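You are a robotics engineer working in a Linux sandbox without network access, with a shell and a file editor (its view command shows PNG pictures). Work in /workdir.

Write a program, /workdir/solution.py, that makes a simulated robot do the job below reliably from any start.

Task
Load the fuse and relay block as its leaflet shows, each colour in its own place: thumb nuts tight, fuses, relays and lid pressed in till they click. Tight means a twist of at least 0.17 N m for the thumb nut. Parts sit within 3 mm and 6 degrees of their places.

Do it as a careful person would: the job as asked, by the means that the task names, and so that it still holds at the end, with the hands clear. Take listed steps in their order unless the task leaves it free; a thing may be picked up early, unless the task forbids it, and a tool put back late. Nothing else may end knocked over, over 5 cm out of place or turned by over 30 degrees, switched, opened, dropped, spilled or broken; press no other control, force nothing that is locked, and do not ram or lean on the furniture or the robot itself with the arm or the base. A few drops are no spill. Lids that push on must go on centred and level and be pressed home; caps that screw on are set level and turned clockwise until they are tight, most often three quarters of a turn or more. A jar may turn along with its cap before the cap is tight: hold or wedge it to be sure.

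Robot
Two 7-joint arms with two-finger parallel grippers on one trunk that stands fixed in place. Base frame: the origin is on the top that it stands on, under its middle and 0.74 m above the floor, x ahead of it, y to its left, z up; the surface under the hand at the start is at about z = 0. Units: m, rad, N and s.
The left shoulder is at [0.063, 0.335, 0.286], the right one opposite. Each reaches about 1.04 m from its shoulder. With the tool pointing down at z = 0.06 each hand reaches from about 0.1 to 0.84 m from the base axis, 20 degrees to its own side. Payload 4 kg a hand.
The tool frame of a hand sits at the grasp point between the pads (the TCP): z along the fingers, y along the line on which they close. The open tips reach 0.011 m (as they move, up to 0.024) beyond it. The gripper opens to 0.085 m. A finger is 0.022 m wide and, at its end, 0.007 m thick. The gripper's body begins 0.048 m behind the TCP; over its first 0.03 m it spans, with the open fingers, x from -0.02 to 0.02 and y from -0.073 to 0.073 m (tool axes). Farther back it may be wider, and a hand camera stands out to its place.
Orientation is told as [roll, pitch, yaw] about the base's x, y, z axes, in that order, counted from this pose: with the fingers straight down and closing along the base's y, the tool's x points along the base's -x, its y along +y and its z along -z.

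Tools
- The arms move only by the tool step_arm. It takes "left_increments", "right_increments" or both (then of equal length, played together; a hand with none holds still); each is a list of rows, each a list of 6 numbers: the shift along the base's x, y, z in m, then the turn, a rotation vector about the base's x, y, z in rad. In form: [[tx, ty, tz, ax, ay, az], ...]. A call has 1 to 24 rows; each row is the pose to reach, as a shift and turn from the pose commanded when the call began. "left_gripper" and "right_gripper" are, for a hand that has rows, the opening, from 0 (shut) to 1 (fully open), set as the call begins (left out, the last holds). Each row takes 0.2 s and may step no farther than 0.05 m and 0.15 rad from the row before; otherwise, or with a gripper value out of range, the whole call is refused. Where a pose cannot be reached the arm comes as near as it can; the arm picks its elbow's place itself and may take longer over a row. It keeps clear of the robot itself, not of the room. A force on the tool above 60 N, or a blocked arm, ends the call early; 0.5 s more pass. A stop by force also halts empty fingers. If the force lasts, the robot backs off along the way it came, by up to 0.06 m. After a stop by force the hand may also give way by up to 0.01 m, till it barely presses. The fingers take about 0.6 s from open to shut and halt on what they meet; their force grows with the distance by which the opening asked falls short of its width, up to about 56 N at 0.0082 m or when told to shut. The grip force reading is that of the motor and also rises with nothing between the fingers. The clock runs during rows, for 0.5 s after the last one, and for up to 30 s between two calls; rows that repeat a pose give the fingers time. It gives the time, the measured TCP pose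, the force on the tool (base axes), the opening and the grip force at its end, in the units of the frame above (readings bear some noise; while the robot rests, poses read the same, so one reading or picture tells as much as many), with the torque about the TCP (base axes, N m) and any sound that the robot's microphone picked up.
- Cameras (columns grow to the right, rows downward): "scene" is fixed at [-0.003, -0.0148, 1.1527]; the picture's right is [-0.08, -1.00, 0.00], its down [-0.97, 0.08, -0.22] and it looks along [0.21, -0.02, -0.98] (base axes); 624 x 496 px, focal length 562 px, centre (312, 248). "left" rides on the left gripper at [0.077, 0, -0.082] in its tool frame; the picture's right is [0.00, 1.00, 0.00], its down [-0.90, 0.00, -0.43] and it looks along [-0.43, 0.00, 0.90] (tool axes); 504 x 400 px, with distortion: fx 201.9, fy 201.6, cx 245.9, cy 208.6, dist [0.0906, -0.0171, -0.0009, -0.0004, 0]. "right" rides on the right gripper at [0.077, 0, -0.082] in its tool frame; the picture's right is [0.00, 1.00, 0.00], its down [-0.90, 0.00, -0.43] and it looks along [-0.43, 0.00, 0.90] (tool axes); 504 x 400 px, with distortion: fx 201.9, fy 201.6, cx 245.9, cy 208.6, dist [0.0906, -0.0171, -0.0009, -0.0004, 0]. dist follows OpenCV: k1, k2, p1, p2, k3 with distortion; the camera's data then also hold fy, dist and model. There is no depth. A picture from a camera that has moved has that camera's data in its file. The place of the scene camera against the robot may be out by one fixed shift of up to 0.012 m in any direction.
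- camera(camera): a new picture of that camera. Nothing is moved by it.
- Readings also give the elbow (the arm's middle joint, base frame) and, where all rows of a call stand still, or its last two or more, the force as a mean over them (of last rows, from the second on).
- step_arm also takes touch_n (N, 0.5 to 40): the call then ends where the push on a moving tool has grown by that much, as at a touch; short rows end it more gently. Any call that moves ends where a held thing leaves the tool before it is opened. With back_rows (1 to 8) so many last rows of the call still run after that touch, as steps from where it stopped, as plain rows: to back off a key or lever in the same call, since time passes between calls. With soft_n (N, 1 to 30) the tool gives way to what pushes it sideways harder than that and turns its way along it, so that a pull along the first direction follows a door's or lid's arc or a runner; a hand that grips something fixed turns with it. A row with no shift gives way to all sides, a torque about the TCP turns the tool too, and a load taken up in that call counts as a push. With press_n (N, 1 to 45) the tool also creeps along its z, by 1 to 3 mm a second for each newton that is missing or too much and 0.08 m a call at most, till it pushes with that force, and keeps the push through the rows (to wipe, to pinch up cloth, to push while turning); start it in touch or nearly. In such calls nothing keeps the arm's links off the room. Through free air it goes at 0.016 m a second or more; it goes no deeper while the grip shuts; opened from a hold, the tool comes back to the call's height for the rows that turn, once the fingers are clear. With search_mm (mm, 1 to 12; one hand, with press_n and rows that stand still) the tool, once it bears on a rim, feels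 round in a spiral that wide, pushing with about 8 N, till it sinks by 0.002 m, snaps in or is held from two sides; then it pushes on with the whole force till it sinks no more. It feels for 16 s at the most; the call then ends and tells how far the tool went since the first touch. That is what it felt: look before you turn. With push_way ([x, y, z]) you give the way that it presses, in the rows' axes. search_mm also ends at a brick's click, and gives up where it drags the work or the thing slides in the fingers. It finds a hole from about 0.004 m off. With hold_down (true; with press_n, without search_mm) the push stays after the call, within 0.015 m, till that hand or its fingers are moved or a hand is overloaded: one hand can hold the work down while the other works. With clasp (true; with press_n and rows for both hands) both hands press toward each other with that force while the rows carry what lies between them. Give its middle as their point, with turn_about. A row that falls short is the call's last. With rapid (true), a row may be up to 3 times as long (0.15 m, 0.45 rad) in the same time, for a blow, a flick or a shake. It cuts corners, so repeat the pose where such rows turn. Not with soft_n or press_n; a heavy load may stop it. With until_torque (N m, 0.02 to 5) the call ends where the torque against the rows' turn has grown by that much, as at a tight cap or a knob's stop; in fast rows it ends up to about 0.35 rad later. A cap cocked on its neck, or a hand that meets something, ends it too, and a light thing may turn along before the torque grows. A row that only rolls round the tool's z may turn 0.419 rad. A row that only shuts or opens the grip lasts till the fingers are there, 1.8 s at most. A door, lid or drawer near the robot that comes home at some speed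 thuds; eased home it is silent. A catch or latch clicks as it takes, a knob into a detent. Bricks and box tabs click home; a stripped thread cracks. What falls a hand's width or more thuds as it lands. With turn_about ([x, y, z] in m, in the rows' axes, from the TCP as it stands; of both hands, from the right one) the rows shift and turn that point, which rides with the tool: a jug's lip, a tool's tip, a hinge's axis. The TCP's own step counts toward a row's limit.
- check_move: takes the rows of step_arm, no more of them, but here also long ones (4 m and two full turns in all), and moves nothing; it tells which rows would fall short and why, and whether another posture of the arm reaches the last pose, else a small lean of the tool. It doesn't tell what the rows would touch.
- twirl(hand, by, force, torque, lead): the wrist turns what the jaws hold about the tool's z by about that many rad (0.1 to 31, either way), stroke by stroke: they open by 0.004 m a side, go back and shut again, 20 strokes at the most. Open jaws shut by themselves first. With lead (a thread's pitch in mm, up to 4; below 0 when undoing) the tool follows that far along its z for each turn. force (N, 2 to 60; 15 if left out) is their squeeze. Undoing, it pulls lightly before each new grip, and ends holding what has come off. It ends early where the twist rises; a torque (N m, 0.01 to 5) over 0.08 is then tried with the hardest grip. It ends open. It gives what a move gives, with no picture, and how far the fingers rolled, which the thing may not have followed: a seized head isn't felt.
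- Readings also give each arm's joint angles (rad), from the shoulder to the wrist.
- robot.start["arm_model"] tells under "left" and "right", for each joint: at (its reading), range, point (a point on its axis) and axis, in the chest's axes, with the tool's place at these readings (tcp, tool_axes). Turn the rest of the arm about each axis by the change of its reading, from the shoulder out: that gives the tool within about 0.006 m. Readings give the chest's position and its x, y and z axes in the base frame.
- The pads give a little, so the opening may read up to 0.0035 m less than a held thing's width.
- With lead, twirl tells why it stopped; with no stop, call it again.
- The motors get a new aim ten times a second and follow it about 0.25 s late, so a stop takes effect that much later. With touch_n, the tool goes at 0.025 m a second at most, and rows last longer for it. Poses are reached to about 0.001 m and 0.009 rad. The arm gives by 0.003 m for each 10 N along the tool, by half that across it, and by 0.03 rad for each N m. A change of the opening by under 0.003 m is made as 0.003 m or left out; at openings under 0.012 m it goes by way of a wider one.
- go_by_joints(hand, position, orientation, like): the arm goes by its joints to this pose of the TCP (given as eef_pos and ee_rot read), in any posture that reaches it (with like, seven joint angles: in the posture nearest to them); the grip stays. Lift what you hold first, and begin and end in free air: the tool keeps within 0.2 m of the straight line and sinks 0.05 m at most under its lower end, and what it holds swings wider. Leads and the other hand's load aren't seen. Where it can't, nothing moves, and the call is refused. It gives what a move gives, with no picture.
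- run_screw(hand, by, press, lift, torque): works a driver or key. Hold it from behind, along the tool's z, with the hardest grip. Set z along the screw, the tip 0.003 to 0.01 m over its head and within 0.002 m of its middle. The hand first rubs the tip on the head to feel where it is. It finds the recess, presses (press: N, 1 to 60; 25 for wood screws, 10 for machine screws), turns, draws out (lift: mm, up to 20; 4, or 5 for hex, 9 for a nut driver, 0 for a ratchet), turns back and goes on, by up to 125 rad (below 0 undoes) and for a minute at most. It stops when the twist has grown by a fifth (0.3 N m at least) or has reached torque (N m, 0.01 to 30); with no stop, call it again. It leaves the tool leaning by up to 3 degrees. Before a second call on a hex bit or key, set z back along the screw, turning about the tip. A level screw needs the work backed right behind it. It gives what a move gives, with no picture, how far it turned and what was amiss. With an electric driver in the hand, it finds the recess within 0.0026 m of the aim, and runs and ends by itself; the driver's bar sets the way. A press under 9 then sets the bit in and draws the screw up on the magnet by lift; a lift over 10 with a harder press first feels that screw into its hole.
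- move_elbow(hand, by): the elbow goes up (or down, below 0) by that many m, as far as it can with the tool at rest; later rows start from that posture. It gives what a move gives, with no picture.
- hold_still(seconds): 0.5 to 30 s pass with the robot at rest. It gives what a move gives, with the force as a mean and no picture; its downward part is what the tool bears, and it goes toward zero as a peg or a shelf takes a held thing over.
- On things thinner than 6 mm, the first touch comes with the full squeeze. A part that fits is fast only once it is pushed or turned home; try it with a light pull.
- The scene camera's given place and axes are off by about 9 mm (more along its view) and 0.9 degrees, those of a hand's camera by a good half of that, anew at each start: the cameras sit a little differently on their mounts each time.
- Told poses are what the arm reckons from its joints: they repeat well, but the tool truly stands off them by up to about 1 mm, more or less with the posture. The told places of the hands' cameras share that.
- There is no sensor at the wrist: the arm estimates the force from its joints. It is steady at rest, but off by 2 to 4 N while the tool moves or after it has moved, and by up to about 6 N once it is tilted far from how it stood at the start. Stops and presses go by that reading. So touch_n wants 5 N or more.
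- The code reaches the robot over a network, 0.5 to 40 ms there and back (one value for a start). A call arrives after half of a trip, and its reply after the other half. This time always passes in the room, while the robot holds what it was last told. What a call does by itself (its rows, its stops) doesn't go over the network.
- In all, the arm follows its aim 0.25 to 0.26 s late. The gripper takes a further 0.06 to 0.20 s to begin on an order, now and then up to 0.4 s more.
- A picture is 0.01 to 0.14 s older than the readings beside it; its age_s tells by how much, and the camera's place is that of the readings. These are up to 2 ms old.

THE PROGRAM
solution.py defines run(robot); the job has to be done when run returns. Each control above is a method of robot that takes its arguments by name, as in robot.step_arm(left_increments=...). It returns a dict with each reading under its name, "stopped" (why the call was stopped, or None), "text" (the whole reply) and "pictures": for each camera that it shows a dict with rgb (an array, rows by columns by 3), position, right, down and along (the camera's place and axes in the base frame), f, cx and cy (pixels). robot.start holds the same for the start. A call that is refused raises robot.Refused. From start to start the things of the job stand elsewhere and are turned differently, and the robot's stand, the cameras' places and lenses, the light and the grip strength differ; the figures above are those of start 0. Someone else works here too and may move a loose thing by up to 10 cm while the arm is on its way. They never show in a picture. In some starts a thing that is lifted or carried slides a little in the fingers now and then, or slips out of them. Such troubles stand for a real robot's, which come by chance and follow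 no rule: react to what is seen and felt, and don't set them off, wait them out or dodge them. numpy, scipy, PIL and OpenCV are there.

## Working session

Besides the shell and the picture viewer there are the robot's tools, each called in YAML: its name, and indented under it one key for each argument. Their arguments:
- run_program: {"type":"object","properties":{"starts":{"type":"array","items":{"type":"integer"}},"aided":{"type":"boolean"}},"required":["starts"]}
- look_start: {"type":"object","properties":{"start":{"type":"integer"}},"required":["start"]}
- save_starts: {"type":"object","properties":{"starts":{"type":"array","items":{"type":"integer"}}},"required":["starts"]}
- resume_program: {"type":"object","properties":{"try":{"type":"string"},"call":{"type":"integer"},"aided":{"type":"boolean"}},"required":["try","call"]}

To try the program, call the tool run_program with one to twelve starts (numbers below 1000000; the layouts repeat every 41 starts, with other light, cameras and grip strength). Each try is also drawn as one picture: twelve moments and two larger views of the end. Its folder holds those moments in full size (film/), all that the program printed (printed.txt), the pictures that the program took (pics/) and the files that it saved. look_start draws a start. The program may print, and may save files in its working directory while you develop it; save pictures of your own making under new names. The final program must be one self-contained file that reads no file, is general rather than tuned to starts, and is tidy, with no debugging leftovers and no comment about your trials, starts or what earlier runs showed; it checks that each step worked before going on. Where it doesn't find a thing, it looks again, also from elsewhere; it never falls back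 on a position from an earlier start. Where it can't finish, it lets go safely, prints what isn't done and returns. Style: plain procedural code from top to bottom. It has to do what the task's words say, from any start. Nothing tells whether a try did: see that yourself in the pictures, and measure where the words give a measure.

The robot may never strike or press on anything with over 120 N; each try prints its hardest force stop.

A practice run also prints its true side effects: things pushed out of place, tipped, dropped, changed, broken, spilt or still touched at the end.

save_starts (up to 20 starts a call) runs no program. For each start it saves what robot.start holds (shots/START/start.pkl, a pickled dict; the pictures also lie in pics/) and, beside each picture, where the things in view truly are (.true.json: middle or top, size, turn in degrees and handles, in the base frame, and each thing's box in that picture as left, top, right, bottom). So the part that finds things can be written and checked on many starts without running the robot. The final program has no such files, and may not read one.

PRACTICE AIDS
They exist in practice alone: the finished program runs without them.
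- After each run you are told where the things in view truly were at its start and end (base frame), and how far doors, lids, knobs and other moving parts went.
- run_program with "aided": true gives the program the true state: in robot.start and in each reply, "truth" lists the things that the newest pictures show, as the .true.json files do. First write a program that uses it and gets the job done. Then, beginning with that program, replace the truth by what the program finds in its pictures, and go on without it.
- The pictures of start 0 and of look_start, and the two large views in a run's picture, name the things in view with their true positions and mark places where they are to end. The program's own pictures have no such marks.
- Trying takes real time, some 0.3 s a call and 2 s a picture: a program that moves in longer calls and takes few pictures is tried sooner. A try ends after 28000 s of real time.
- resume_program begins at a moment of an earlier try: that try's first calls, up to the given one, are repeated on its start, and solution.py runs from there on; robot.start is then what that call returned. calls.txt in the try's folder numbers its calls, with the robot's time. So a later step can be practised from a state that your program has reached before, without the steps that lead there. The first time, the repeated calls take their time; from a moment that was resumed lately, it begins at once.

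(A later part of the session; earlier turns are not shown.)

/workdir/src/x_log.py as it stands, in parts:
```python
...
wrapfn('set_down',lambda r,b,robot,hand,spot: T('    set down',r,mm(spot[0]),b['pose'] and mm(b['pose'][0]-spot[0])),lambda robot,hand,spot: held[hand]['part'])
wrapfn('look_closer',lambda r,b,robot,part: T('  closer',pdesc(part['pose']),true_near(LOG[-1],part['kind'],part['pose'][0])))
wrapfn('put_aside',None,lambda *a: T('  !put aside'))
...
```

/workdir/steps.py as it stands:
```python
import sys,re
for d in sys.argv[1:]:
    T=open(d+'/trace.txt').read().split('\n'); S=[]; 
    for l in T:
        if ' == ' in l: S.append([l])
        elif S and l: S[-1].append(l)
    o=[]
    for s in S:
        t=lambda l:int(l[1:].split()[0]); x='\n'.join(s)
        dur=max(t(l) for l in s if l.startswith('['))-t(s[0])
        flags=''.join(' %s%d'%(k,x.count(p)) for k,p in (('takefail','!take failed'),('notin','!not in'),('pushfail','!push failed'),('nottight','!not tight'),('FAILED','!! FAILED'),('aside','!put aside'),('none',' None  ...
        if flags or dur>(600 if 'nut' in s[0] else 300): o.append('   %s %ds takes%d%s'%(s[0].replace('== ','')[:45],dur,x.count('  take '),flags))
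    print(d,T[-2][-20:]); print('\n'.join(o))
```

```bash
cd /workdir && sed -i "s/T('  closer',pdesc(part\['pose'\]),true_near(LOG\[-1\],part\['kind'\],part\['pose'\]\[0\]))/T('  closer',pdesc(part['pose']),part['pose'] and true_near(LOG[-1],part['kind'],part['pose'][0]))/" src/x_log.py && grep -n "closer" src/x_log.py; cat src/x_move.py src/x_run.py; grep -H "LEANT" runs/046_*/trace.txt; python3 steps.py runs/046_* | head -80
```

```text
66:wrapfn('look_closer',lambda r,b,robot,part: T('  closer',pdesc(part['pose']),part['pose'] and true_near(LOG[-1],part['kind'],part['pose'][0])))
_fit_one_m=fit_one; _RM=np.random.default_rng(int(time.time()*1e3)%100000)
def fit_one(robot,kind,colour,pl):
    if _RM.random()<0.4 or kind=='lid':
        for p in parts:
            if (p['kind'],p['colour'])==(kind,colour) and not p['done'] and p['pose']:
                for _ in range(50):
                    d=about_z(_RM.uniform(0,6.3))@X*_RM.uniform(.01,.1); q=(p['pose'][0]+d,about_z(_RM.normal(0,.3))@p['pose'][1]); o=place(q,part_outline(kind))
                    if on_top(q[0],.04) and min(box_distance(o,b).min() for b in obstacles(p)+sight_blockers(p))>.003:
                        T('   MOVED',kind,colour,p['pose'][0],d); p['pose']=q; break
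    return _fit_one_m(robot,kind,colour,pl)
def _traced(f):
    @functools.wraps(f)
    def g(robot):
        try: return f(robot)
        except Exception: T(traceback.format_exc()); print('CRASH'); raise
    return g
load_block,withdraw=_traced(load_block),_traced(withdraw)
_run=run
def run(robot):
    t=time.process_time()
    _run(Counted(robot))
    T('cpu',time.process_time()-t); dump()
runs/046_start264 5 c629] cpu 133.5518
   [232 c136] red thumb nut [52.4, 77.0] 267s takes3 takefail2
   [758 c233] green fuse [-5.0, 101.0] 212s takes3 takefail1
   [970 c346] blue fuse [-5.0, 73.0] 184s takes8 takefail4
runs/046_start269  c1025] cpu 180.4738
   [226 c129] orange main fuse [52.4, 51.5] 64s takes3 takefail1
   [898 c311] red fuse [-5.0, 45.0] 190s takes5 takefail2 aside1
   [1088 c415] yellow fuse [-5.0, 17.0] 111s takes3 takefail2
   [1258 c511] green fuse [-51.0, 73.0] 89s takes3 takefail1
   [1347 c564] yellow fuse [-51.0, 45.0] 94s takes3 takefail1
   [1441 c619] blue fuse [-51.0, 17.0] 95s takes3 takefail1
   [1623 c719] purple relay [49.0, -89.7] 109s takes4 takefail2
   [1732 c787] purple relay [0.0, -39.7] 90s takes3 takefail1
   [2056 c981] grey lid [0.0, 0.0] 77s takes2 takefail1
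runs/046_start280 19 c187] cpu 59.9768
   [264 c157] red thumb nut [52.4, 77.0] 55s takes1 takefail1
runs/046_start281 27 c213] cpu 55.3421

runs/046_start282 74 c913] cpu 140.202
   [1165 c468] yellow fuse [-51.0, 45.0] 99s takes3 takefail1
   [1264 c526] blue fuse [-51.0, 17.0] 150s takes3 takefail1
   [1414 c603] black relay [49.0, -39.7] 72s takes2 takefail1
   [1701 c763] teal relay [0.0, -89.7] 135s takes4 takefail2
   [1836 c837] teal relay [-49.0, -39.7] 110s takes3 takefail1
runs/046_start283 2 c422] cpu 108.0198
   [355 c212] red thumb nut [52.4, 77.0] 252s takes3 takefail2
   [607 c262] red thumb nut [52.4, 26.0] 433s takes6 takefail2
runs/046_start285  c1065] cpu 191.9659
   [216 c124] orange main fuse [52.4, 51.5] 47s takes2 takefail1
   [263 c152] red thumb nut [52.4, 77.0] 296s takes4 takefail2
   [559 c221] red thumb nut [52.4, 26.0] 286s takes3 takefail1
   [845 c280] green fuse [-5.0, 101.0] 141s takes4 takefail2
   [986 c357] blue fuse [-5.0, 73.0] 111s takes4 takefail2
   [1253 c506] red fuse [-51.0, 101.0] 197s takes3 takefail1
   [1450 c609] green fuse [-51.0, 73.0] 97s takes3 takefail1
   [1712 c749] blue fuse [-51.0, 17.0] 82s takes3 takefail1
   [2184 c1019] grey lid [0.0, 0.0] 88s takes2 takefail1
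runs/046_start286 03 c999] cpu 172.643
   [240 c134] red thumb nut [52.4, 77.0] 253s takes2 takefail1
   [493 c175] red thumb nut [52.4, 26.0] 266s takes3 takefail1
   [759 c229] green fuse [-5.0, 101.0] 119s takes4 takefail2
   [1004 c366] red fuse [-5.0, 45.0] 75s takes3 takefail2
   [1140 c440] red fuse [-51.0, 101.0] 90s takes3 takefail1
   [1370 c572] blue fuse [-51.0, 17.0] 98s takes3 takefail1
   [1471 c630] black relay [49.0, -39.7] 74s takes3 takefail1
   [1545 c678] purple relay [49.0, -89.7] 67s takes2 takefail1
   [1614 c719] purple relay [0.0, -39.7] 116s takes3 takefail1
   [1730 c782] teal relay [0.0, -89.7] 135s takes4 takefail2
   [1940 c899] black relay [-49.0, -89.7] 88s takes3 takefail1
   [2028 c951] grey lid [0.0, 0.0] 75s takes2 takefail1
```

```bash
cd /workdir && cat src/00_head.py src/10_geometry.py src/20_clearance.py
```

```text
"""Loads the fuse and relay block as its leaflet shows.

Both hand cameras are calibrated on the block, the top is surveyed and the leaflet is read.
Then main fuse, thumb nuts, fuses, relays and lid are fitted in the leaflet's order.
A pose is a pair (position, rotation matrix) in the base frame; units are m, rad and N.
"""
import contextlib
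import functools
import itertools

import cv2
import numpy as np
from scipy.linalg import block_diag
from scipy.optimize import least_squares, linear_sum_assignment
from scipy.spatial.transform import Rotation

HANDS = ("left", "right")
OTHER = {"left": "right", "right": "left"}
X, Y, Z = np.eye(3)

# The robot.
TOOL_DOWN = np.diag([-1.0, 1.0, -1.0])
UPPER_ARM, FOREARM, WRIST_TO_TCP = 0.421, 0.314, 0.309
FULL_OPENING = 0.085
CAMERA_IN_TOOL = np.array([0.077, 0.0, -0.082])
CAMERA_AXES = np.array([[0, -0.903, -0.43], [1, 0, 0], [0, -0.43, 0.903]])
POST = [(np.array([-0.017, 0, 0.095]), np.eye(3), np.array([0.095, 0.03, 0.018])),
        (np.zeros(3), np.eye(3), np.array([0.036, 0.036, 0.3]))]
MAST = (0.1 * Z, np.array([-0.15, 0, 0.72]), 0.03)

# The bench top: its middle in the block's frame, and its half size. The wall stands right behind it.
TOP_MIDDLE, TOP_HALF = 0.025 * X, np.array([0.395, 0.6])

# The block, in its own frame: origin on the top under its middle, x toward the studs.
DECK_Z, POCKET_RIM_Z, POCKET_FLOOR_Z, PLINTH_Z = 0.0445, 0.0428, 0.037, 0.052
DECK_HALF = (0.077, 0.117)
FUSE_POCKETS = [(x, y) for x in (-0.005, -0.051) for y in (0.101, 0.073, 0.045, 0.017)]
RELAY_POCKETS = [(x, y) for x in (0.049, 0.0, -0.049) for y in (-0.0397, -0.0897)]
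POCKETS = ([(x, y, 0.015, 0.0049) for x, y in FUSE_POCKETS]
           + [(x, y, 0.0115, 0.0145) for x, y in RELAY_POCKETS])
STUDS = [(0.0524, 0.077), (0.0524, 0.026)]

FUSE_COLOURS, RELAY_COLOURS = ["red", "yellow", "green", "blue"], ["black", "purple", "teal"]

# The leaflet's stand.
LEAFLET_WIDTH, LEAFLET_LENGTH, LEAFLET_SLOPE = 0.42, 0.305, np.radians(60)

# Things in their own frames, upright and centred, in mm: layers of one colour (None: the thing's own),
# each made of prisms (middle, half size, number of sides).
SHAPES = {
    "fuse": [(None, [((0, 0, 6.2), (4.5, 14.5, 10.8), 4)]),
             ("steel", [((0, y, -10.8), (0.5, 4, 6.2), 4) for y in (-8, 8)])],
    "relay": [(None, [((0, 0, 6), (11, 14, 13), 4)]),
              ("pins", [((x, y, -13), (0.5, 3.2, 6), 4) for x in (-5.5, 5.5) for y in (-8, 8)])],
    "thumb nut": [(None, [((0, 0, 7), (12.5, 12.5, 5.5), 12)]), ("brass", [((0, 0, -5.5), (8, 8, 7), 8)])],
    "main fuse": [(None, [((0, 0, 0), (14.5, 9.5, 7), 4)]),
                  ("copper", [((x, 0, -6), (9.7, 8.5, 1), 4) for x in (-24.2, 24.2)])],
    "lid": [(None, [((0, 0, -10), (121, 81, 26), 4)]), ("dark", [((0, 0, 26), (7, 35, 10), 4)])],
    "handle": [(None, [((0, 0, 0), (7, 35, 10), 4)])],
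    "rack": [(None, [((0, 0, 0), (55, 90, 9), 4)])],
    "leaflet": [(None, [((0, 0, 0), (152, 210, 2), 4)])],
}
PLUGS, PIN_LENGTH = ("fuse", "relay"), 0.012
HANDLE_Z, PROPPED_LID_Z = 0.026, 0.041

QUARTER = np.array([[0, -1.0, 0], [1, 0, 0], [0, 0, 1]])
ON_ITS_FACE = np.array([[0, 0, -1.0], [0, 1, 0], [1, 0, 0]])
ON_ITS_EDGE = np.array([[1, 0, 0], [0, 0, -1.0], [0, 1, 0]])
UPRIGHT, UPSIDE_DOWN = np.eye(3), np.diag([1.0, -1, -1])
ROLLING = Rotation.from_euler("x", 108, degrees=True).as_matrix()

# The ways in which each kind of thing can lie, the usual one first.
SIDES = {"fuse": np.array([ON_ITS_FACE, ON_ITS_EDGE, UPSIDE_DOWN]),
         "relay": np.array([ON_ITS_FACE, ON_ITS_EDGE, UPSIDE_DOWN, UPRIGHT]),
         "thumb nut": np.array([UPRIGHT, UPSIDE_DOWN, ROLLING.T, ON_ITS_EDGE]),
         "main fuse": np.array([UPRIGHT, UPSIDE_DOWN, ON_ITS_EDGE]),
         "lid": np.array([UPRIGHT]), "rack": np.array([UPRIGHT])}

# The tilts, in degrees, from which a thing that is let go falls upright.
RIGHTS_ITSELF = {"thumb nut": [15], "main fuse": [30, 60, 75]}

# The faces by which each kind can be held, in mm: a frame whose y is the closing line, the faces' middle
# in the thing's frame, and their half size in that frame.
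ROUND = [Rotation.from_euler("z", angle, degrees=True).as_matrix() for angle in range(0, 180, 30)]
GRIP_FACES = {
    "fuse": [(UPRIGHT, (0, 0, 6.2), (4.5, 14.5, 10.8)), (QUARTER, (0, 0, 6.2), (14.5, 4.5, 10.8)),
             (ON_ITS_EDGE, (0, 0, 0), (3, 17, 12))],
    "relay": [(UPRIGHT, (0, 0, 6), (11, 14, 13)), (QUARTER, (0, 0, 6), (14, 11, 13)), (ON_ITS_EDGE, (0, 0, 0), (6, 19, 9))],
    "thumb nut": [(way, (0, 0, 7), (6, 12.3, 5.5)) for way in ROUND] + [(ON_ITS_EDGE, (0, 0, 0), (6, 12.5, 6))],
    "main fuse": [(UPRIGHT, (0, 0, 0), (12, 9.5, 7)), (ON_ITS_EDGE, (0, 0, 0), (12, 7, 9.5))],
    "lid": [(QUARTER, (0, 0, 26), (12, 7, 10))],
}
GRIP_DEPTH = {"thumb nut": -0.001, "main fuse": -0.004, "lid": 0.019}

# Per kind, the heights of its middle: where the fingers let go of it in the block, and when it is home.
LET_GO_Z = {"fuse": 0.046, "relay": 0.051, "thumb nut": 0.0735, "main fuse": 0.059, "lid": 0.0735}
ENTRY = {"fuse": 0.0155, "relay": 0.0125, "thumb nut": 0.002, "main fuse": 0.0105, "lid": 0.007}
HOME_Z = {"fuse": 0.042, "relay": 0.046, "thumb nut": 0.0665, "main fuse": 0.059, "lid": 0.0723}

# Colours: hue and its spread in degrees, and the saturation that counts as full.
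HUES = {"red": (2, 9, 0.6), "orange": (24, 5, 0.65), "wood": (33, 7, 0.3), "yellow": (53, 9, 0.7),
        "green": (129, 16, 0.48), "teal": (180, 16, 0.55), "blue": (222, 16, 0.55), "purple": (271, 18, 0.35)}

HOVER = 0.04
POOR_GRIP, FAINT = -3.5, 0.12
NUT_TORQUE, NUT_PITCH_MM = 0.25, 1.25
SEARCH_HEIGHTS = {"rack": (0.018,), "lid": (0.05,)}

RANDOM = np.random.default_rng(1)

now = {}        # the newest readings
shoulder = {}   # per hand, where its shoulder is
mount = {}      # per hand, how its camera sits off its told place: shift and turn
white = {}      # per camera, the gains that make the block's deck neutral
block = {}      # per hand, the block's pose as that hand finds it
fixtures = {}   # by name, the boxes of things that are in the way
parts = []      # the job's things
undone = []     # the steps that are still to do
setbacks = []   # hands and tool poses that have failed for the thing being fitted
held = {}       # per hand, the part in it, its pose in the tool frame and the width held
# ---------------------------------------------------------------- geometry

def turn(vector):
    return Rotation.from_rotvec(vector).as_matrix()


def turn_of(matrix):
    return Rotation.from_matrix(matrix).as_rotvec()


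def length(vector):
    return np.linalg.norm(vector, axis=-1)


def unit(vector):
    return vector / np.maximum(length(vector), 1e-12)[..., None]


def wrap(angle):
    return (angle + np.pi) % (2 * np.pi) - np.pi


def about_z(angle):
    return turn(np.multiply.outer(angle, Z))


def chain(a, b):
    """The pose b, given in the frame a. Either may be an array of poses."""
    return a[0] + np.einsum("...ij,...j->...i", a[1], b[0]), a[1] @ b[1]


def invert(pose):
    back = np.swapaxes(pose[1], -1, -2)
    return -np.einsum("...ij,...j->...i", back, pose[0]), back


def place(pose, points):
    return pose[0][..., None, :] + points @ np.swapaxes(pose[1], -1, -2)


def shifted(pose, shift):
    return pose[0] + shift, pose[1]


def pick_out(poses, index):
    return poses[0][index], poses[1][index]


def gap_between(a, b):
    return length(a[0] - b[0]), length(turn_of(a[1] @ np.swapaxes(b[1], -1, -2)))


def corners(half):
    return np.array(list(itertools.product((-1, 1), repeat=3))) * half


def box(pose, middle, half):
    return pose[0] + pose[1] @ np.array(middle, float), pose[1], np.array(half, float)


def box_distance(points, a_box):
    beyond = np.abs((points - a_box[0]) @ a_box[1]) - a_box[2]
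    return length(np.maximum(beyond, 0)) + np.minimum(beyond.max(-1), 0)


def rod_distance(points, rod):
    start, end, radius = rod
    along = np.clip((points - start) @ (end - start) / ((end - start) @ (end - start)), 0, 1)
    return length(points - start - along[..., None] * (end - start)) - radius


def crosses(start, end, a_box):
    """Whether the lines from start to end pass through the box."""
    a, b = (start - a_box[0]) @ a_box[1], (end - a_box[0]) @ a_box[1]
    way = np.where(b == a, 1e-12, b - a)
    enter, leave = (-np.sign(way) * a_box[2] - a) / way, (np.sign(way) * a_box[2] - a) / way
    return np.maximum(enter.max(-1), 0) < np.minimum(leave.min(-1), 1)


def combinations(*lists):
    return [grid.ravel() for grid in np.meshgrid(*lists)]
# ---------------------------------------------------------------- reach and clearance

def tool_pose(hand):
    rotation = Rotation.from_euler("xyz", now[hand + "_ee_rot"]).as_matrix() @ TOOL_DOWN
    return np.array(now[hand + "_eef_pos"], float), rotation


def opening(hand):
    return now[hand + "_gripper_width"]


def tip_reach(width):
    """How far the fingertips stand beyond the TCP: they swing forward as they shut."""
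    return np.sqrt(0.0575 ** 2 - (width / 2 - 0.0057) ** 2) - 0.033


@functools.cache
def hand_balls(width):
    """The hand as balls (x, y, z, radius) in the tool frame; the radii hold a margin."""
    tip, balls = tip_reach(width), []
    for side in (-1, 1):
        for back in np.linspace(0, 0.036, 7):
            for out in (0, 0.0075 + back / 7):
                balls += [(x, side * (width / 2 + out), tip - back, 0)
                          for x in np.linspace(-0.011, 0.011, 4)]
        joints = np.array([(width / 2 + 0.007, tip - 0.046), (width / 2 + 0.024, tip - 0.053),
                           (0.054 + width / 7, -0.075), (0.035, -0.085)])
        for start, end, count in zip(joints, joints[1:], (2, 4, 2)):
            for y, z in np.linspace(start, end, count, endpoint=False):
                balls += [(x, side * y, z, 0.010) for x in (-0.0115, 0.0115)]
    balls += [(0, y, -0.071, 0.024) for y in (-0.02, 0, 0.02)]
    balls += [(0, 0, z, 0.045) for z in np.arange(-0.115, -0.28, -0.03)]
    balls += [(-0.046, y, z, 0.017) for y in (-0.009, 0.009) for z in (-0.094, -0.113)]
    balls += [(0.081, 0, -0.098, 0.025), (0.055, 0, -0.118, 0.015), (0, 0, -WRIST_TO_TCP, 0.07)]
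    balls += [(0.056, y, -0.158, 0.028) for y in (-0.026, 0, 0.026)]
    return np.array(balls)


def robot_rods(hand):
    """What of the robot a hand has to keep off: the arms' feet, the post and, if the hand is named, the other arm."""
    rods = [(shoulder[h] * [1, 1, 0], shoulder[h] * [1, 1, 0.5], 0.053) for h in HANDS]
    rods += [(shoulder[h] * [1, 1, 0.6], shoulder[h], 0.068) for h in HANDS]
    rods += [(-0.05 * Z, 0.025 * Z, 0.052), MAST]
    if hand:
        tcp, rotation = tool_pose(OTHER[hand])
        elbow, wrist = np.array(now[OTHER[hand] + "_elbow"]), tcp - WRIST_TO_TCP * rotation[:, 2]
        rods += [(shoulder[OTHER[hand]], elbow, 0.08), (elbow, wrist, 0.08), (wrist, tcp, 0.11)]
    return rods


def clearances(hand, poses, balls, boxes, floor=0.0):
    """For the top, each box and each piece of the robot: its least distance from the balls at each tool pose,
    good up to 0.03 m."""
    points = place(poses, balls[:, :3])
    low, high = points.min(0) - balls[:, 3:] - 0.031, points.max(0) + balls[:, 3:] + 0.031
    shapes = [(a_box, box_distance) for a_box in boxes + POST] + [(rod, rod_distance) for rod in robot_rods(hand)]
    least = np.ones((len(shapes) + 1, len(points)))
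    least[-1] = (points[..., 2] - floor - balls[:, 3]).min(-1)
    for k, (shape, distance) in enumerate(shapes):
        ends = place(shape, corners(shape[2])) if distance is box_distance else np.add.outer(
            [-shape[2], shape[2]], np.array(shape[:2])).reshape(4, 3)
        near = ((ends.max(0) > low) & (ends.min(0) < high)).all(1)
        if near.any():
            least[k] = (distance(points[:, near], shape) - balls[near, 3]).min(-1)
    return least


def clearance(hand, poses, balls, boxes, floor=0.0):
    return clearances(hand, poses, balls, boxes, floor).min(0)


def obstacles(without=None):
    return ([a_box for group in fixtures.values() for a_box in group]
            + [a_box for part in parts if part["pose"] and part is not without for a_box in part_boxes(part)])


def arm_terms(hand, poses):
    """Tool poses as the arm has them: the wrist's bearing, distance and height from the
    arm's foot, the tool's lean (two numbers) and its twist, 0 with the camera outward."""
    wrist = poses[0] - WRIST_TO_TCP * poses[1][..., 2] - shoulder[hand] * [1, 1, 0]
    bearing = np.arctan2(wrist[..., 1], wrist[..., 0])
    rotation = about_z(-bearing) @ poses[1]
    axis = np.cross(-Z, rotation[..., 2])
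    lean = unit(axis) * np.arctan2(length(axis), -rotation[..., 2, 2])[..., None]
    upright = turn(-lean) @ rotation
    twist = np.arctan2(upright[..., 1, 0], upright[..., 0, 0])
    return np.stack([bearing, length(wrist[..., :2]), wrist[..., 2], lean[..., 0], lean[..., 1], twist], -1)


def poses_of_terms(hand, terms):
    lean = turn(np.concatenate([terms[..., 3:5], 0 * terms[..., :1]], -1))
    rotation = about_z(terms[..., 0]) @ lean @ about_z(terms[..., 5] + np.pi) @ TOOL_DOWN
    wrist = np.stack([terms[..., 1] * np.cos(terms[..., 0]), terms[..., 1] * np.sin(terms[..., 0]),
                      terms[..., 2]], -1) + shoulder[hand] * [1, 1, 0]
    return wrist + WRIST_TO_TCP * rotation[..., 2], rotation


def strain(hand, poses):
    """How awkward each pose is for the arm: 0 is easy, and infinite is out of reach."""
    terms = arm_terms(hand, poses)
    bearing, out, rise = terms[..., 0], terms[..., 1], terms[..., 2] - shoulder[hand][2]
    span = np.hypot(out, rise)
    inner = np.arccos(np.clip((FOREARM ** 2 + span ** 2 - UPPER_ARM ** 2) / (2 * FOREARM * span), -1, 1))
    slope = np.arctan2(rise, out) - inner
    forearm = np.stack([np.cos(slope) * np.cos(bearing), np.cos(slope) * np.sin(bearing), np.sin(slope)], -1)
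    bend = np.arccos(np.clip((forearm * poses[1][..., 2]).sum(-1), -1, 1))
    upper = np.arctan2(out - FOREARM * np.cos(slope), rise - FOREARM * np.sin(slope))
    elbow = shoulder[hand] + UPPER_ARM * (about_z(bearing) @ turn(np.multiply.outer(upper, Y)) @ Z)
    cost = (np.maximum(0.29 - out, 0) * 20 + np.maximum(span - 0.66, 0) * 15 + np.maximum(bend - 1.65, 0) * 3
            + np.maximum(0.25 - bend, 0) * 2 + np.maximum(np.abs(terms[..., 5]) - 2.5, 0)
            + np.maximum(np.abs(bearing) - 1.3, 0) * 2 + np.maximum(0.2 - upper, 0) * 2
            + np.maximum(0.24 - rod_distance(elbow, MAST), 0) * 12)
    for name, (position, rotation) in setbacks:
        alike = (length(poses[0] - position) < 0.02) & ((poses[1] * rotation).sum((-1, -2)) > 2.9)
        cost = cost + 1.2 * (name == hand) * alike
    inward = bearing * (-1 if hand == "left" else 1)
    behind_post = (inward > 1.45) & (out * np.sin(inward) > 0.17)
    return np.where((out > 0.254) & (span < 0.718) & (bend < 1.97) & (np.abs(bearing) < 2.2) & ~behind_post,
                    cost, np.inf)
```

```bash
cd /workdir && cat src/30_motion.py src/40_camera.py
```

```text
# ---------------------------------------------------------------- motion

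def note(reply):
    sound = reply["text"].partition("heard:")[2].partition("\n")[0]
    now.update(reply, snapped=now.get("snapped") or "snap" in sound or "click" in sound)
    return reply


def rows_for(start, poses):
    """Poses as rows: shifts and turns from the start, the turns running on past half a circle."""
    turns, last = turn_of(poses[1] @ start[1].T), np.zeros(3)
    for k, vector in enumerate(turns):
        turns[k] = last = min((vector + n * 2 * np.pi * unit(vector) for n in (-1, 0, 1)),
                              key=lambda option: length(option - last))
    return np.hstack([poses[0] - start[0], turns])


def straight(start, end, count=None):
    shift, angle = gap_between(start, end)
    count = count or int(max(shift / 0.008, angle / 0.03)) + 1
    share = np.arange(1, count + 1)[:, None] / count
    return start[0] + share * (end[0] - start[0]), turn(share * turn_of(end[1] @ start[1].T)) @ start[1]


def joined(*paths):
    return np.concatenate([path[0] for path in paths]), np.concatenate([path[1] for path in paths])


def step(robot, hand, rows, width=None, **options):
    options[hand + "_increments"] = np.asarray(rows, float).tolist()
    if width is not None:
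        options[hand + "_gripper"] = float(np.clip(width / FULL_OPENING, 0, 1))
    return note(robot.step_arm(**options))


def follow(robot, hand, path, width=None, pace=0.045, **options):
    """Plays a finely divided path in as few rows as the pace allows. Tells why it stopped, if it did."""
    while len(path[0]):
        fine = rows_for(tool_pose(hand), path)
        rows, last, k = [], np.zeros(6), 0
        while k < len(fine) and len(rows) < 24 and length(last[3:]) < 2.6:
            excess = np.maximum(length(fine[k:, :3] - last[:3]) / pace, length(fine[k:, 3:] - last[3:]) / 0.145)
            if excess[0] > 1:
                last = last + (fine[k] - last) / (excess[0] + 0.01)
            else:
                k += int(np.argmax(excess > 1)) or len(excess)
                last = fine[k - 1]
            rows.append(last)
        reply = step(robot, hand, rows, width, **options)
        if reply["stopped"]:
            return reply["stopped"]
        path = pick_out(path, slice(k, None))
    return None


def go_straight(robot, hand, pose, width=None, pace=0.045, **options):
    start = tool_pose(hand)
    shift, angle = gap_between(start, pose)
    count = int(max(shift / pace, angle / 0.145) * 1.02) + 1
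    return follow(robot, hand, straight(start, pose, count), width, pace, **options)


def set_fingers(robot, hand, width, rows=1):
    return step(robot, hand, np.zeros((rows, 6)), width)


def carried_balls(hand, width):
    balls = hand_balls(width)
    if hand in held:
        outline = place(held[hand]["pose"], part_outline(held[hand]["part"]["kind"]))
        balls = np.vstack([balls, np.pad(outline, ((0, 0), (0, 1)))])
    return balls


def detours():
    """Ways round things, the plainest first: the margin to keep, a height, a bulge outward, and sidesteps at both ends."""
    plain = sorted(itertools.product((0, 0.09, 0.11, 0.13, 0.16, 0.19, 0.25, 0.33, 0.4), (0, -0.03, 0.08, -0.08, 0.18)),
                   key=lambda option: option[0] + 2 * abs(option[1]))
    for height, bulge in plain:
        yield 0.022, height, bulge, np.zeros((2, 3))
    for margin in np.geomspace(0.022, 0.006, 120):
        yield margin, *plain[RANDOM.integers(len(plain))], RANDOM.normal(0, 0.035, (2, 3)) * [1, 1, 0]


def routes(hand, goal, width):
    """Yields clear paths to the goal, each with its pace: up, round the arm's own foot, and down."""
    start, balls, boxes = tool_pose(hand), carried_balls(hand, width), obstacles()
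    joints = now[hand + "_joint angles"]
    wound = (joints[4] + joints[6]) * (-1 if hand == "left" else 1)
    both = np.array([start[0], goal[0]]), np.array([start[1], goal[1]])
    ends, easy = clearances(hand, both, balls, boxes), np.isfinite(strain(hand, both)).all()
    first, last = arm_terms(hand, both)
    twist = wound + wrap(first[5] - wound)
    twists = [t for t in last[5] + np.array([-2 * np.pi, 0, 2 * np.pi]) if abs(t) < 4.0]

    def clear_paths(end_twist):
        for margin, height, bulge, sidesteps in detours():
            up, over = (shifted(pose, side + max(height - pose[0][2], 0) * Z) for pose, side in zip((start, goal), sidesteps))
            a, b = arm_terms(hand, up), arm_terms(hand, over)
            a[5], b[5] = twist + wrap(a[5] - twist), end_twist + wrap(b[5] - end_twist)
            share = np.linspace(0, 1, int(np.abs((b - a) * [40, 80, 80, 30, 30, 25]).max() + 200 * abs(bulge)) + 2)[1:]
            terms = a + share[:, None] * (b - a)
            terms[:, 1] = np.maximum(terms[:, 1] + bulge * np.sin(np.pi * share), min(a[1], b[1], 0.26))
            path = joined(straight(start, up), poses_of_terms(hand, terms), straight(over, goal))
            if easy and margin > 0.012 and not np.isfinite(strain(hand, path)).all():
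                continue
            from_ends = ends[:, None] + 0.1 * np.abs(path[0][:, None] - both[0]).sum(-1)
            wanted = np.minimum(margin, from_ends.min(-1) - 0.002)
            if (clearances(hand, path, balls, boxes) > np.maximum(wanted.min(0), np.minimum(wanted, 0.002))).all():
                yield path, 2 * margin

    ways = [clear_paths(t) for t in sorted(twists, key=lambda t: abs(t - twist) + 6 * max(abs(t) - 2.9, 0))]
    for way in ways * 3:
        yield from itertools.islice(way, 1)


def arm_can_follow(robot, hand, path):
    rows = rows_for(tool_pose(hand), path)
    keep = np.unique(np.linspace(len(rows) - 1, 0, 24, endpoint=False).round().astype(int))
    try:
        reply = robot.check_move(**{hand + "_increments": rows[keep].tolist()})
    except robot.Refused:
        return False
    return not any("fall short" in name for name in reply)


def find_route(robot, hand, goal, width, then=None):
    """A route to the goal that the arm can follow, and go on from to the pose 'then'."""
    for path, pace in routes(hand, goal, width):
        if arm_can_follow(robot, hand, joined(path, straight(goal, then)) if then else path):
            return path, pace
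    return None


def rest_pose(hand):
    return poses_of_terms(hand, np.array([0.8 if hand == "left" else -0.8, 0.41, 0.64, 0, 0, 0]))


def unwind(robot, hand):
    """Lifts the hand, and sets the arm straight by its joints: elbow up, camera outward."""
    terms = arm_terms(hand, tool_pose(hand))
    terms[:5] = np.clip(terms[0], -1.2, 1.2), 0.41, 0.66, 0, 0
    for path, pace in routes(hand, poses_of_terms(hand, terms), opening(hand)):
        follow(robot, hand, path, pace=pace)
        break
    if tool_pose(hand)[0][2] < 0.2:
        go_straight(robot, hand, shifted(tool_pose(hand), 0.15 * Z))
    for bearing, out_and_up in itertools.product((terms[0], terms[0] / 2, 0), ((0.41, 0.66), (0.33, 0.7), (0.46, 0.72))):
        position, rotation = poses_of_terms(hand, np.array([bearing, *out_and_up, 0, 0, 0]))
        like = [bearing * (-1 if hand == "left" else 1), 0.25, 0, 1.4, 0, 1.5, 0]
        with contextlib.suppress(robot.Refused):
            note(robot.go_by_joints(hand=hand, position=position.tolist(), like=like,
                                    orientation=Rotation.from_matrix(rotation @ TOOL_DOWN).as_euler("xyz").tolist()))
            return
    note(robot.move_elbow(hand=hand, by=0.3))


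def contorted(hand):
    joints = np.abs(now[hand + "_joint angles"])
    return joints[2] > 0.9 or joints[4] > 1.3


def travel(robot, hand, goal, width=None, then=None):
    """Takes the hand to the goal through free air. Tells whether it got there."""
    wide = opening(hand) if width is None else max(width, opening(hand))
    route = find_route(robot, hand, goal, wide, then)
    if route is None and contorted(hand):
        unwind(robot, hand)
        route = find_route(robot, hand, goal, wide, then)
    if route and not follow(robot, hand, route[0], width, route[1]):
        if rod_distance(np.array(now[hand + "_elbow"]), MAST) < 0.13:
            note(robot.move_elbow(hand=hand, by=0.15))
        shift, angle = gap_between(tool_pose(hand), goal)
        if shift > 0.003 or angle > 0.03:
            go_straight(robot, hand, goal)
            shift, angle = gap_between(tool_pose(hand), goal)
        if shift < 0.004 and angle < 0.04:
            return True
    setbacks.append((hand, then or goal))
    return False


def reach_out(robot, hand, goal, width=None, then=None):
    """Travels with one hand, once the other is out of the way."""
    park(robot, OTHER[hand])
    return travel(robot, hand, goal, width, then)


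def park(robot, hand):
    if gap_between(tool_pose(hand), rest_pose(hand))[0] > 0.01:
        if not travel(robot, hand, rest_pose(hand)) or contorted(hand):
            unwind(robot, hand)
            travel(robot, hand, rest_pose(hand))
# ---------------------------------------------------------------- cameras

def view_of(name, picture):
    """A picture with all that is needed to use it later."""
    left, _, right = np.linalg.svd(np.array([picture["right"], picture["down"], picture["along"]]).T)
    view = {"name": name, "rgb": np.asarray(picture["rgb"], np.uint8),
            "told": (np.array(picture["position"], float), left @ right),
            "focal": np.array([picture["f"], picture.get("fy", picture["f"])]),
            "centre": np.array([picture["cx"], picture["cy"]]),
            "dist": np.array(picture.get("dist", np.zeros(5)), float)}
    if name in HANDS:
        view.update(tool=tool_pose(name), opening=opening(name))
    return view


def snap(robot, name):
    return view_of(name, robot.camera(camera=name)["pictures"][name])


def eye(view, correction=None):
    """The camera's true pose."""
    correction = mount.get(view["name"], np.zeros(6)) if correction is None else correction
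    return chain(view["told"], (correction[:3], turn(correction[3:])))


def project(view, points, pose=None):
    pose = pose or eye(view)
    local = (points - pose[0]) @ pose[1]
    flat = local[..., :2] / np.maximum(local[..., 2:], 0.005)
    k1, k2, p1, p2, k3 = view["dist"]
    x, y = np.clip(flat[..., 0], -2, 2), np.clip(flat[..., 1], -2, 2)
    r2 = np.minimum(x * x + y * y, 3.0)
    bent = flat * (1 + r2 * (k1 + r2 * (k2 + r2 * k3)))[..., None]
    bent += np.stack([2 * p1 * x * y + p2 * (r2 + 2 * x * x), p1 * (r2 + 2 * y * y) + 2 * p2 * x * y], -1)
    return bent * view["focal"] + view["centre"]


def sight_lines(view, pixels):
    flat = (np.asarray(pixels, float) - view["centre"]) / view["focal"]
    flat = cv2.undistortPoints(flat.reshape(-1, 1, 2), np.eye(3), view["dist"]).reshape(flat.shape)
    return np.concatenate([flat, np.ones_like(flat[..., :1])], -1) @ eye(view)[1].T


def at_height(view, pixels, height):
    lines, origin = sight_lines(view, pixels), eye(view)[0]
    return origin + lines * ((height - origin[2]) / np.minimum(lines[..., 2], -1e-3))[..., None]


def sample(image, pixels, how=cv2.INTER_LINEAR):
    """The image at these pixels, 0 outside it."""
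    grid = np.clip(pixels, -9, 9999).astype(np.float32).reshape(-1, pixels.shape[-2], 2)
    pieces = [cv2.remap(image, grid[k:k + 30000], None, how) for k in range(0, len(grid), 30000)]
    return np.concatenate(pieces).reshape(pixels.shape[:-1] + image.shape[2:])


def plane(pose, half_x, half_y, cell):
    """A grid of points on a pose's xy plane; rows run along its x, columns along its y."""
    xs, ys = (np.arange(-round(half / cell), round(half / cell) + 1) * cell for half in (half_x, half_y))
    return pose[0] + xs[:, None, None] * pose[1][:, 0] + ys[None, :, None] * pose[1][:, 1]


def paint(view, mask, points, value=1):
    """Fills the outline of these points in a mask."""
    pixels = np.clip(project(view, points), -2000, 2000)
    cv2.fillConvexPoly(mask, cv2.convexHull((pixels * 16).astype(np.int32)), value, shift=4)


def unhidden(view):
    """The pixels that the camera's own hand leaves free."""
    if "free" not in view:
        view["free"] = np.ones(view["rgb"].shape[:2], np.uint8)
        if view["name"] in HANDS:
            half, tip = view["opening"] / 2, tip_reach(view["opening"])
            pad = [(x, half + out, tip - back) for x in (-0.0112, 0.0112)
                   for out, back in ((0, 0), (0.008, 0), (0, 0.04), (0.014, 0.04))]
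            link = [(x, y, z) for x in (-0.02, 0.02) for y, z in
                    ((half, tip - 0.04), (half + 0.032, tip - 0.044), (0.075, -0.06), (0.004 + half / 4, -0.06))]
            palm = [(x, y, z) for x in (-0.02, 0.014) for y in (-0.035, 0.035) for z in (-0.05, -0.07)]
            for piece, side in itertools.product((pad, link, palm), (-1, 1)):
                paint(view, view["free"], place(view["tool"], np.array(piece) * [1, side, 1]), 0)
    return view["free"]


def looking_at(target, distance, bearing, elevation, spin=0.0, above_middle=0.3):
    """Tool poses from which the hand's camera sees the target clear of the fingers. The camera stands
    off the target toward the bearing, upright unless it is spun about its line of sight."""
    slant = np.arcsin(0.43) - above_middle
    line = np.array([-np.sin(slant), 0, np.cos(slant)])
    rotation = (about_z(np.asarray(bearing) + np.pi)
                @ turn(np.multiply.outer(np.asarray(elevation) - np.pi / 2 + slant, Y))
                @ TOOL_DOWN @ turn(np.multiply.outer(spin, line)))
    reach = np.einsum("...ij,...j->...i", rotation, CAMERA_IN_TOOL + np.multiply.outer(distance, line))
    return target - reach, rotation


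def sight_blockers(without=None, kinds=("lid", "rack")):
    feet = [(shoulder[hand] * [1, 1, 0], np.eye(3), np.array([0.048, 0.048, 0.35])) for hand in HANDS]
    large = [a_box for part in parts if part["kind"] in kinds and part["pose"]
             and part is not without for a_box in part_boxes(part)]
    return feet + POST + large + [a_box for group in fixtures.values() for a_box in group]


def sight_quality(poses, points):
    """How well a hand's camera sees each point from each tool pose: 1 from straight above at 0.2 m."""
    position, rotation = chain(poses, (CAMERA_IN_TOOL, CAMERA_AXES))
    local = (points - position[:, None]) @ rotation
    across, down = np.abs(local[..., 0]) / np.abs(local[..., 2]), local[..., 1] / np.abs(local[..., 2])
    seen = (local[..., 2] > 0) & (down > -0.78) & (((across < 0.95) & (down < 0.08)) | ((across < 0.2) & (down < 0.45)))
    for a_box in sight_blockers():
        seen &= ~crosses(position[:, None], points, a_box)
    return seen * 0.2 * (position[:, None, 2] - points[:, 2]) / length(local) ** 2


def free_for_looking(hand, poses):
    usable = strain(hand, poses) < 1.0
    if usable.any():
        usable[usable] = clearance(hand, pick_out(poses, usable), hand_balls(FULL_OPENING), obstacles()) > 0.02
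    return pick_out(poses, usable)


def survey(robot, middle, half, enough):
    """Pictures of the top within a rectangle, from places chosen to show all of it, most of it twice."""
    points = plane((middle * [1, 1, 0] + 0.01 * Z, np.eye(3)), *half, 0.03).reshape(-1, 3)
    x, y, bearing, elevation, spin = combinations(
        *(middle[k] + np.linspace(-1, 1, 4 + 3 * k) * max(half[k] - 0.05, 0.05) for k in (0, 1)),
        np.radians(np.arange(0, 360, 45)), np.radians([65, 85]), [0, np.pi])
    candidates = looking_at(np.stack([x, y, 0 * x], 1), 0.33, bearing + RANDOM.uniform(-0.4, 0.4), elevation, spin)
    poses = {hand: free_for_looking(hand, candidates) for hand in HANDS}
    quality = {hand: np.minimum(sight_quality(poses[hand], points), 0.45) for hand in HANDS}
    wanted, chosen, views = np.ones(len(points)), {hand: [] for hand in HANDS}, []
    for _ in range(16):
        gains = {hand: quality[hand] @ wanted / (1 + strain(hand, poses[hand])) for hand in HANDS if len(quality[hand])}
        hand = max(gains, key=lambda name: gains[name].max())
        if gains[hand].max() < enough * len(points):
            break
        chosen[hand].append(int(gains[hand].argmax()))
        wanted *= 1 - 1.7 * quality[hand][chosen[hand][-1]]
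        quality[hand][gap_between(poses[hand], pick_out(poses[hand], chosen[hand][-1]))[0] < 0.08] = 0
    for hand in HANDS:
        for k in sorted(chosen[hand], key=lambda k: arm_terms(hand, poses[hand])[k, 0]):
            if travel(robot, hand, pick_out(poses[hand], k), FULL_OPENING):
                views.append(snap(robot, hand))
        park(robot, hand)
    return views
```

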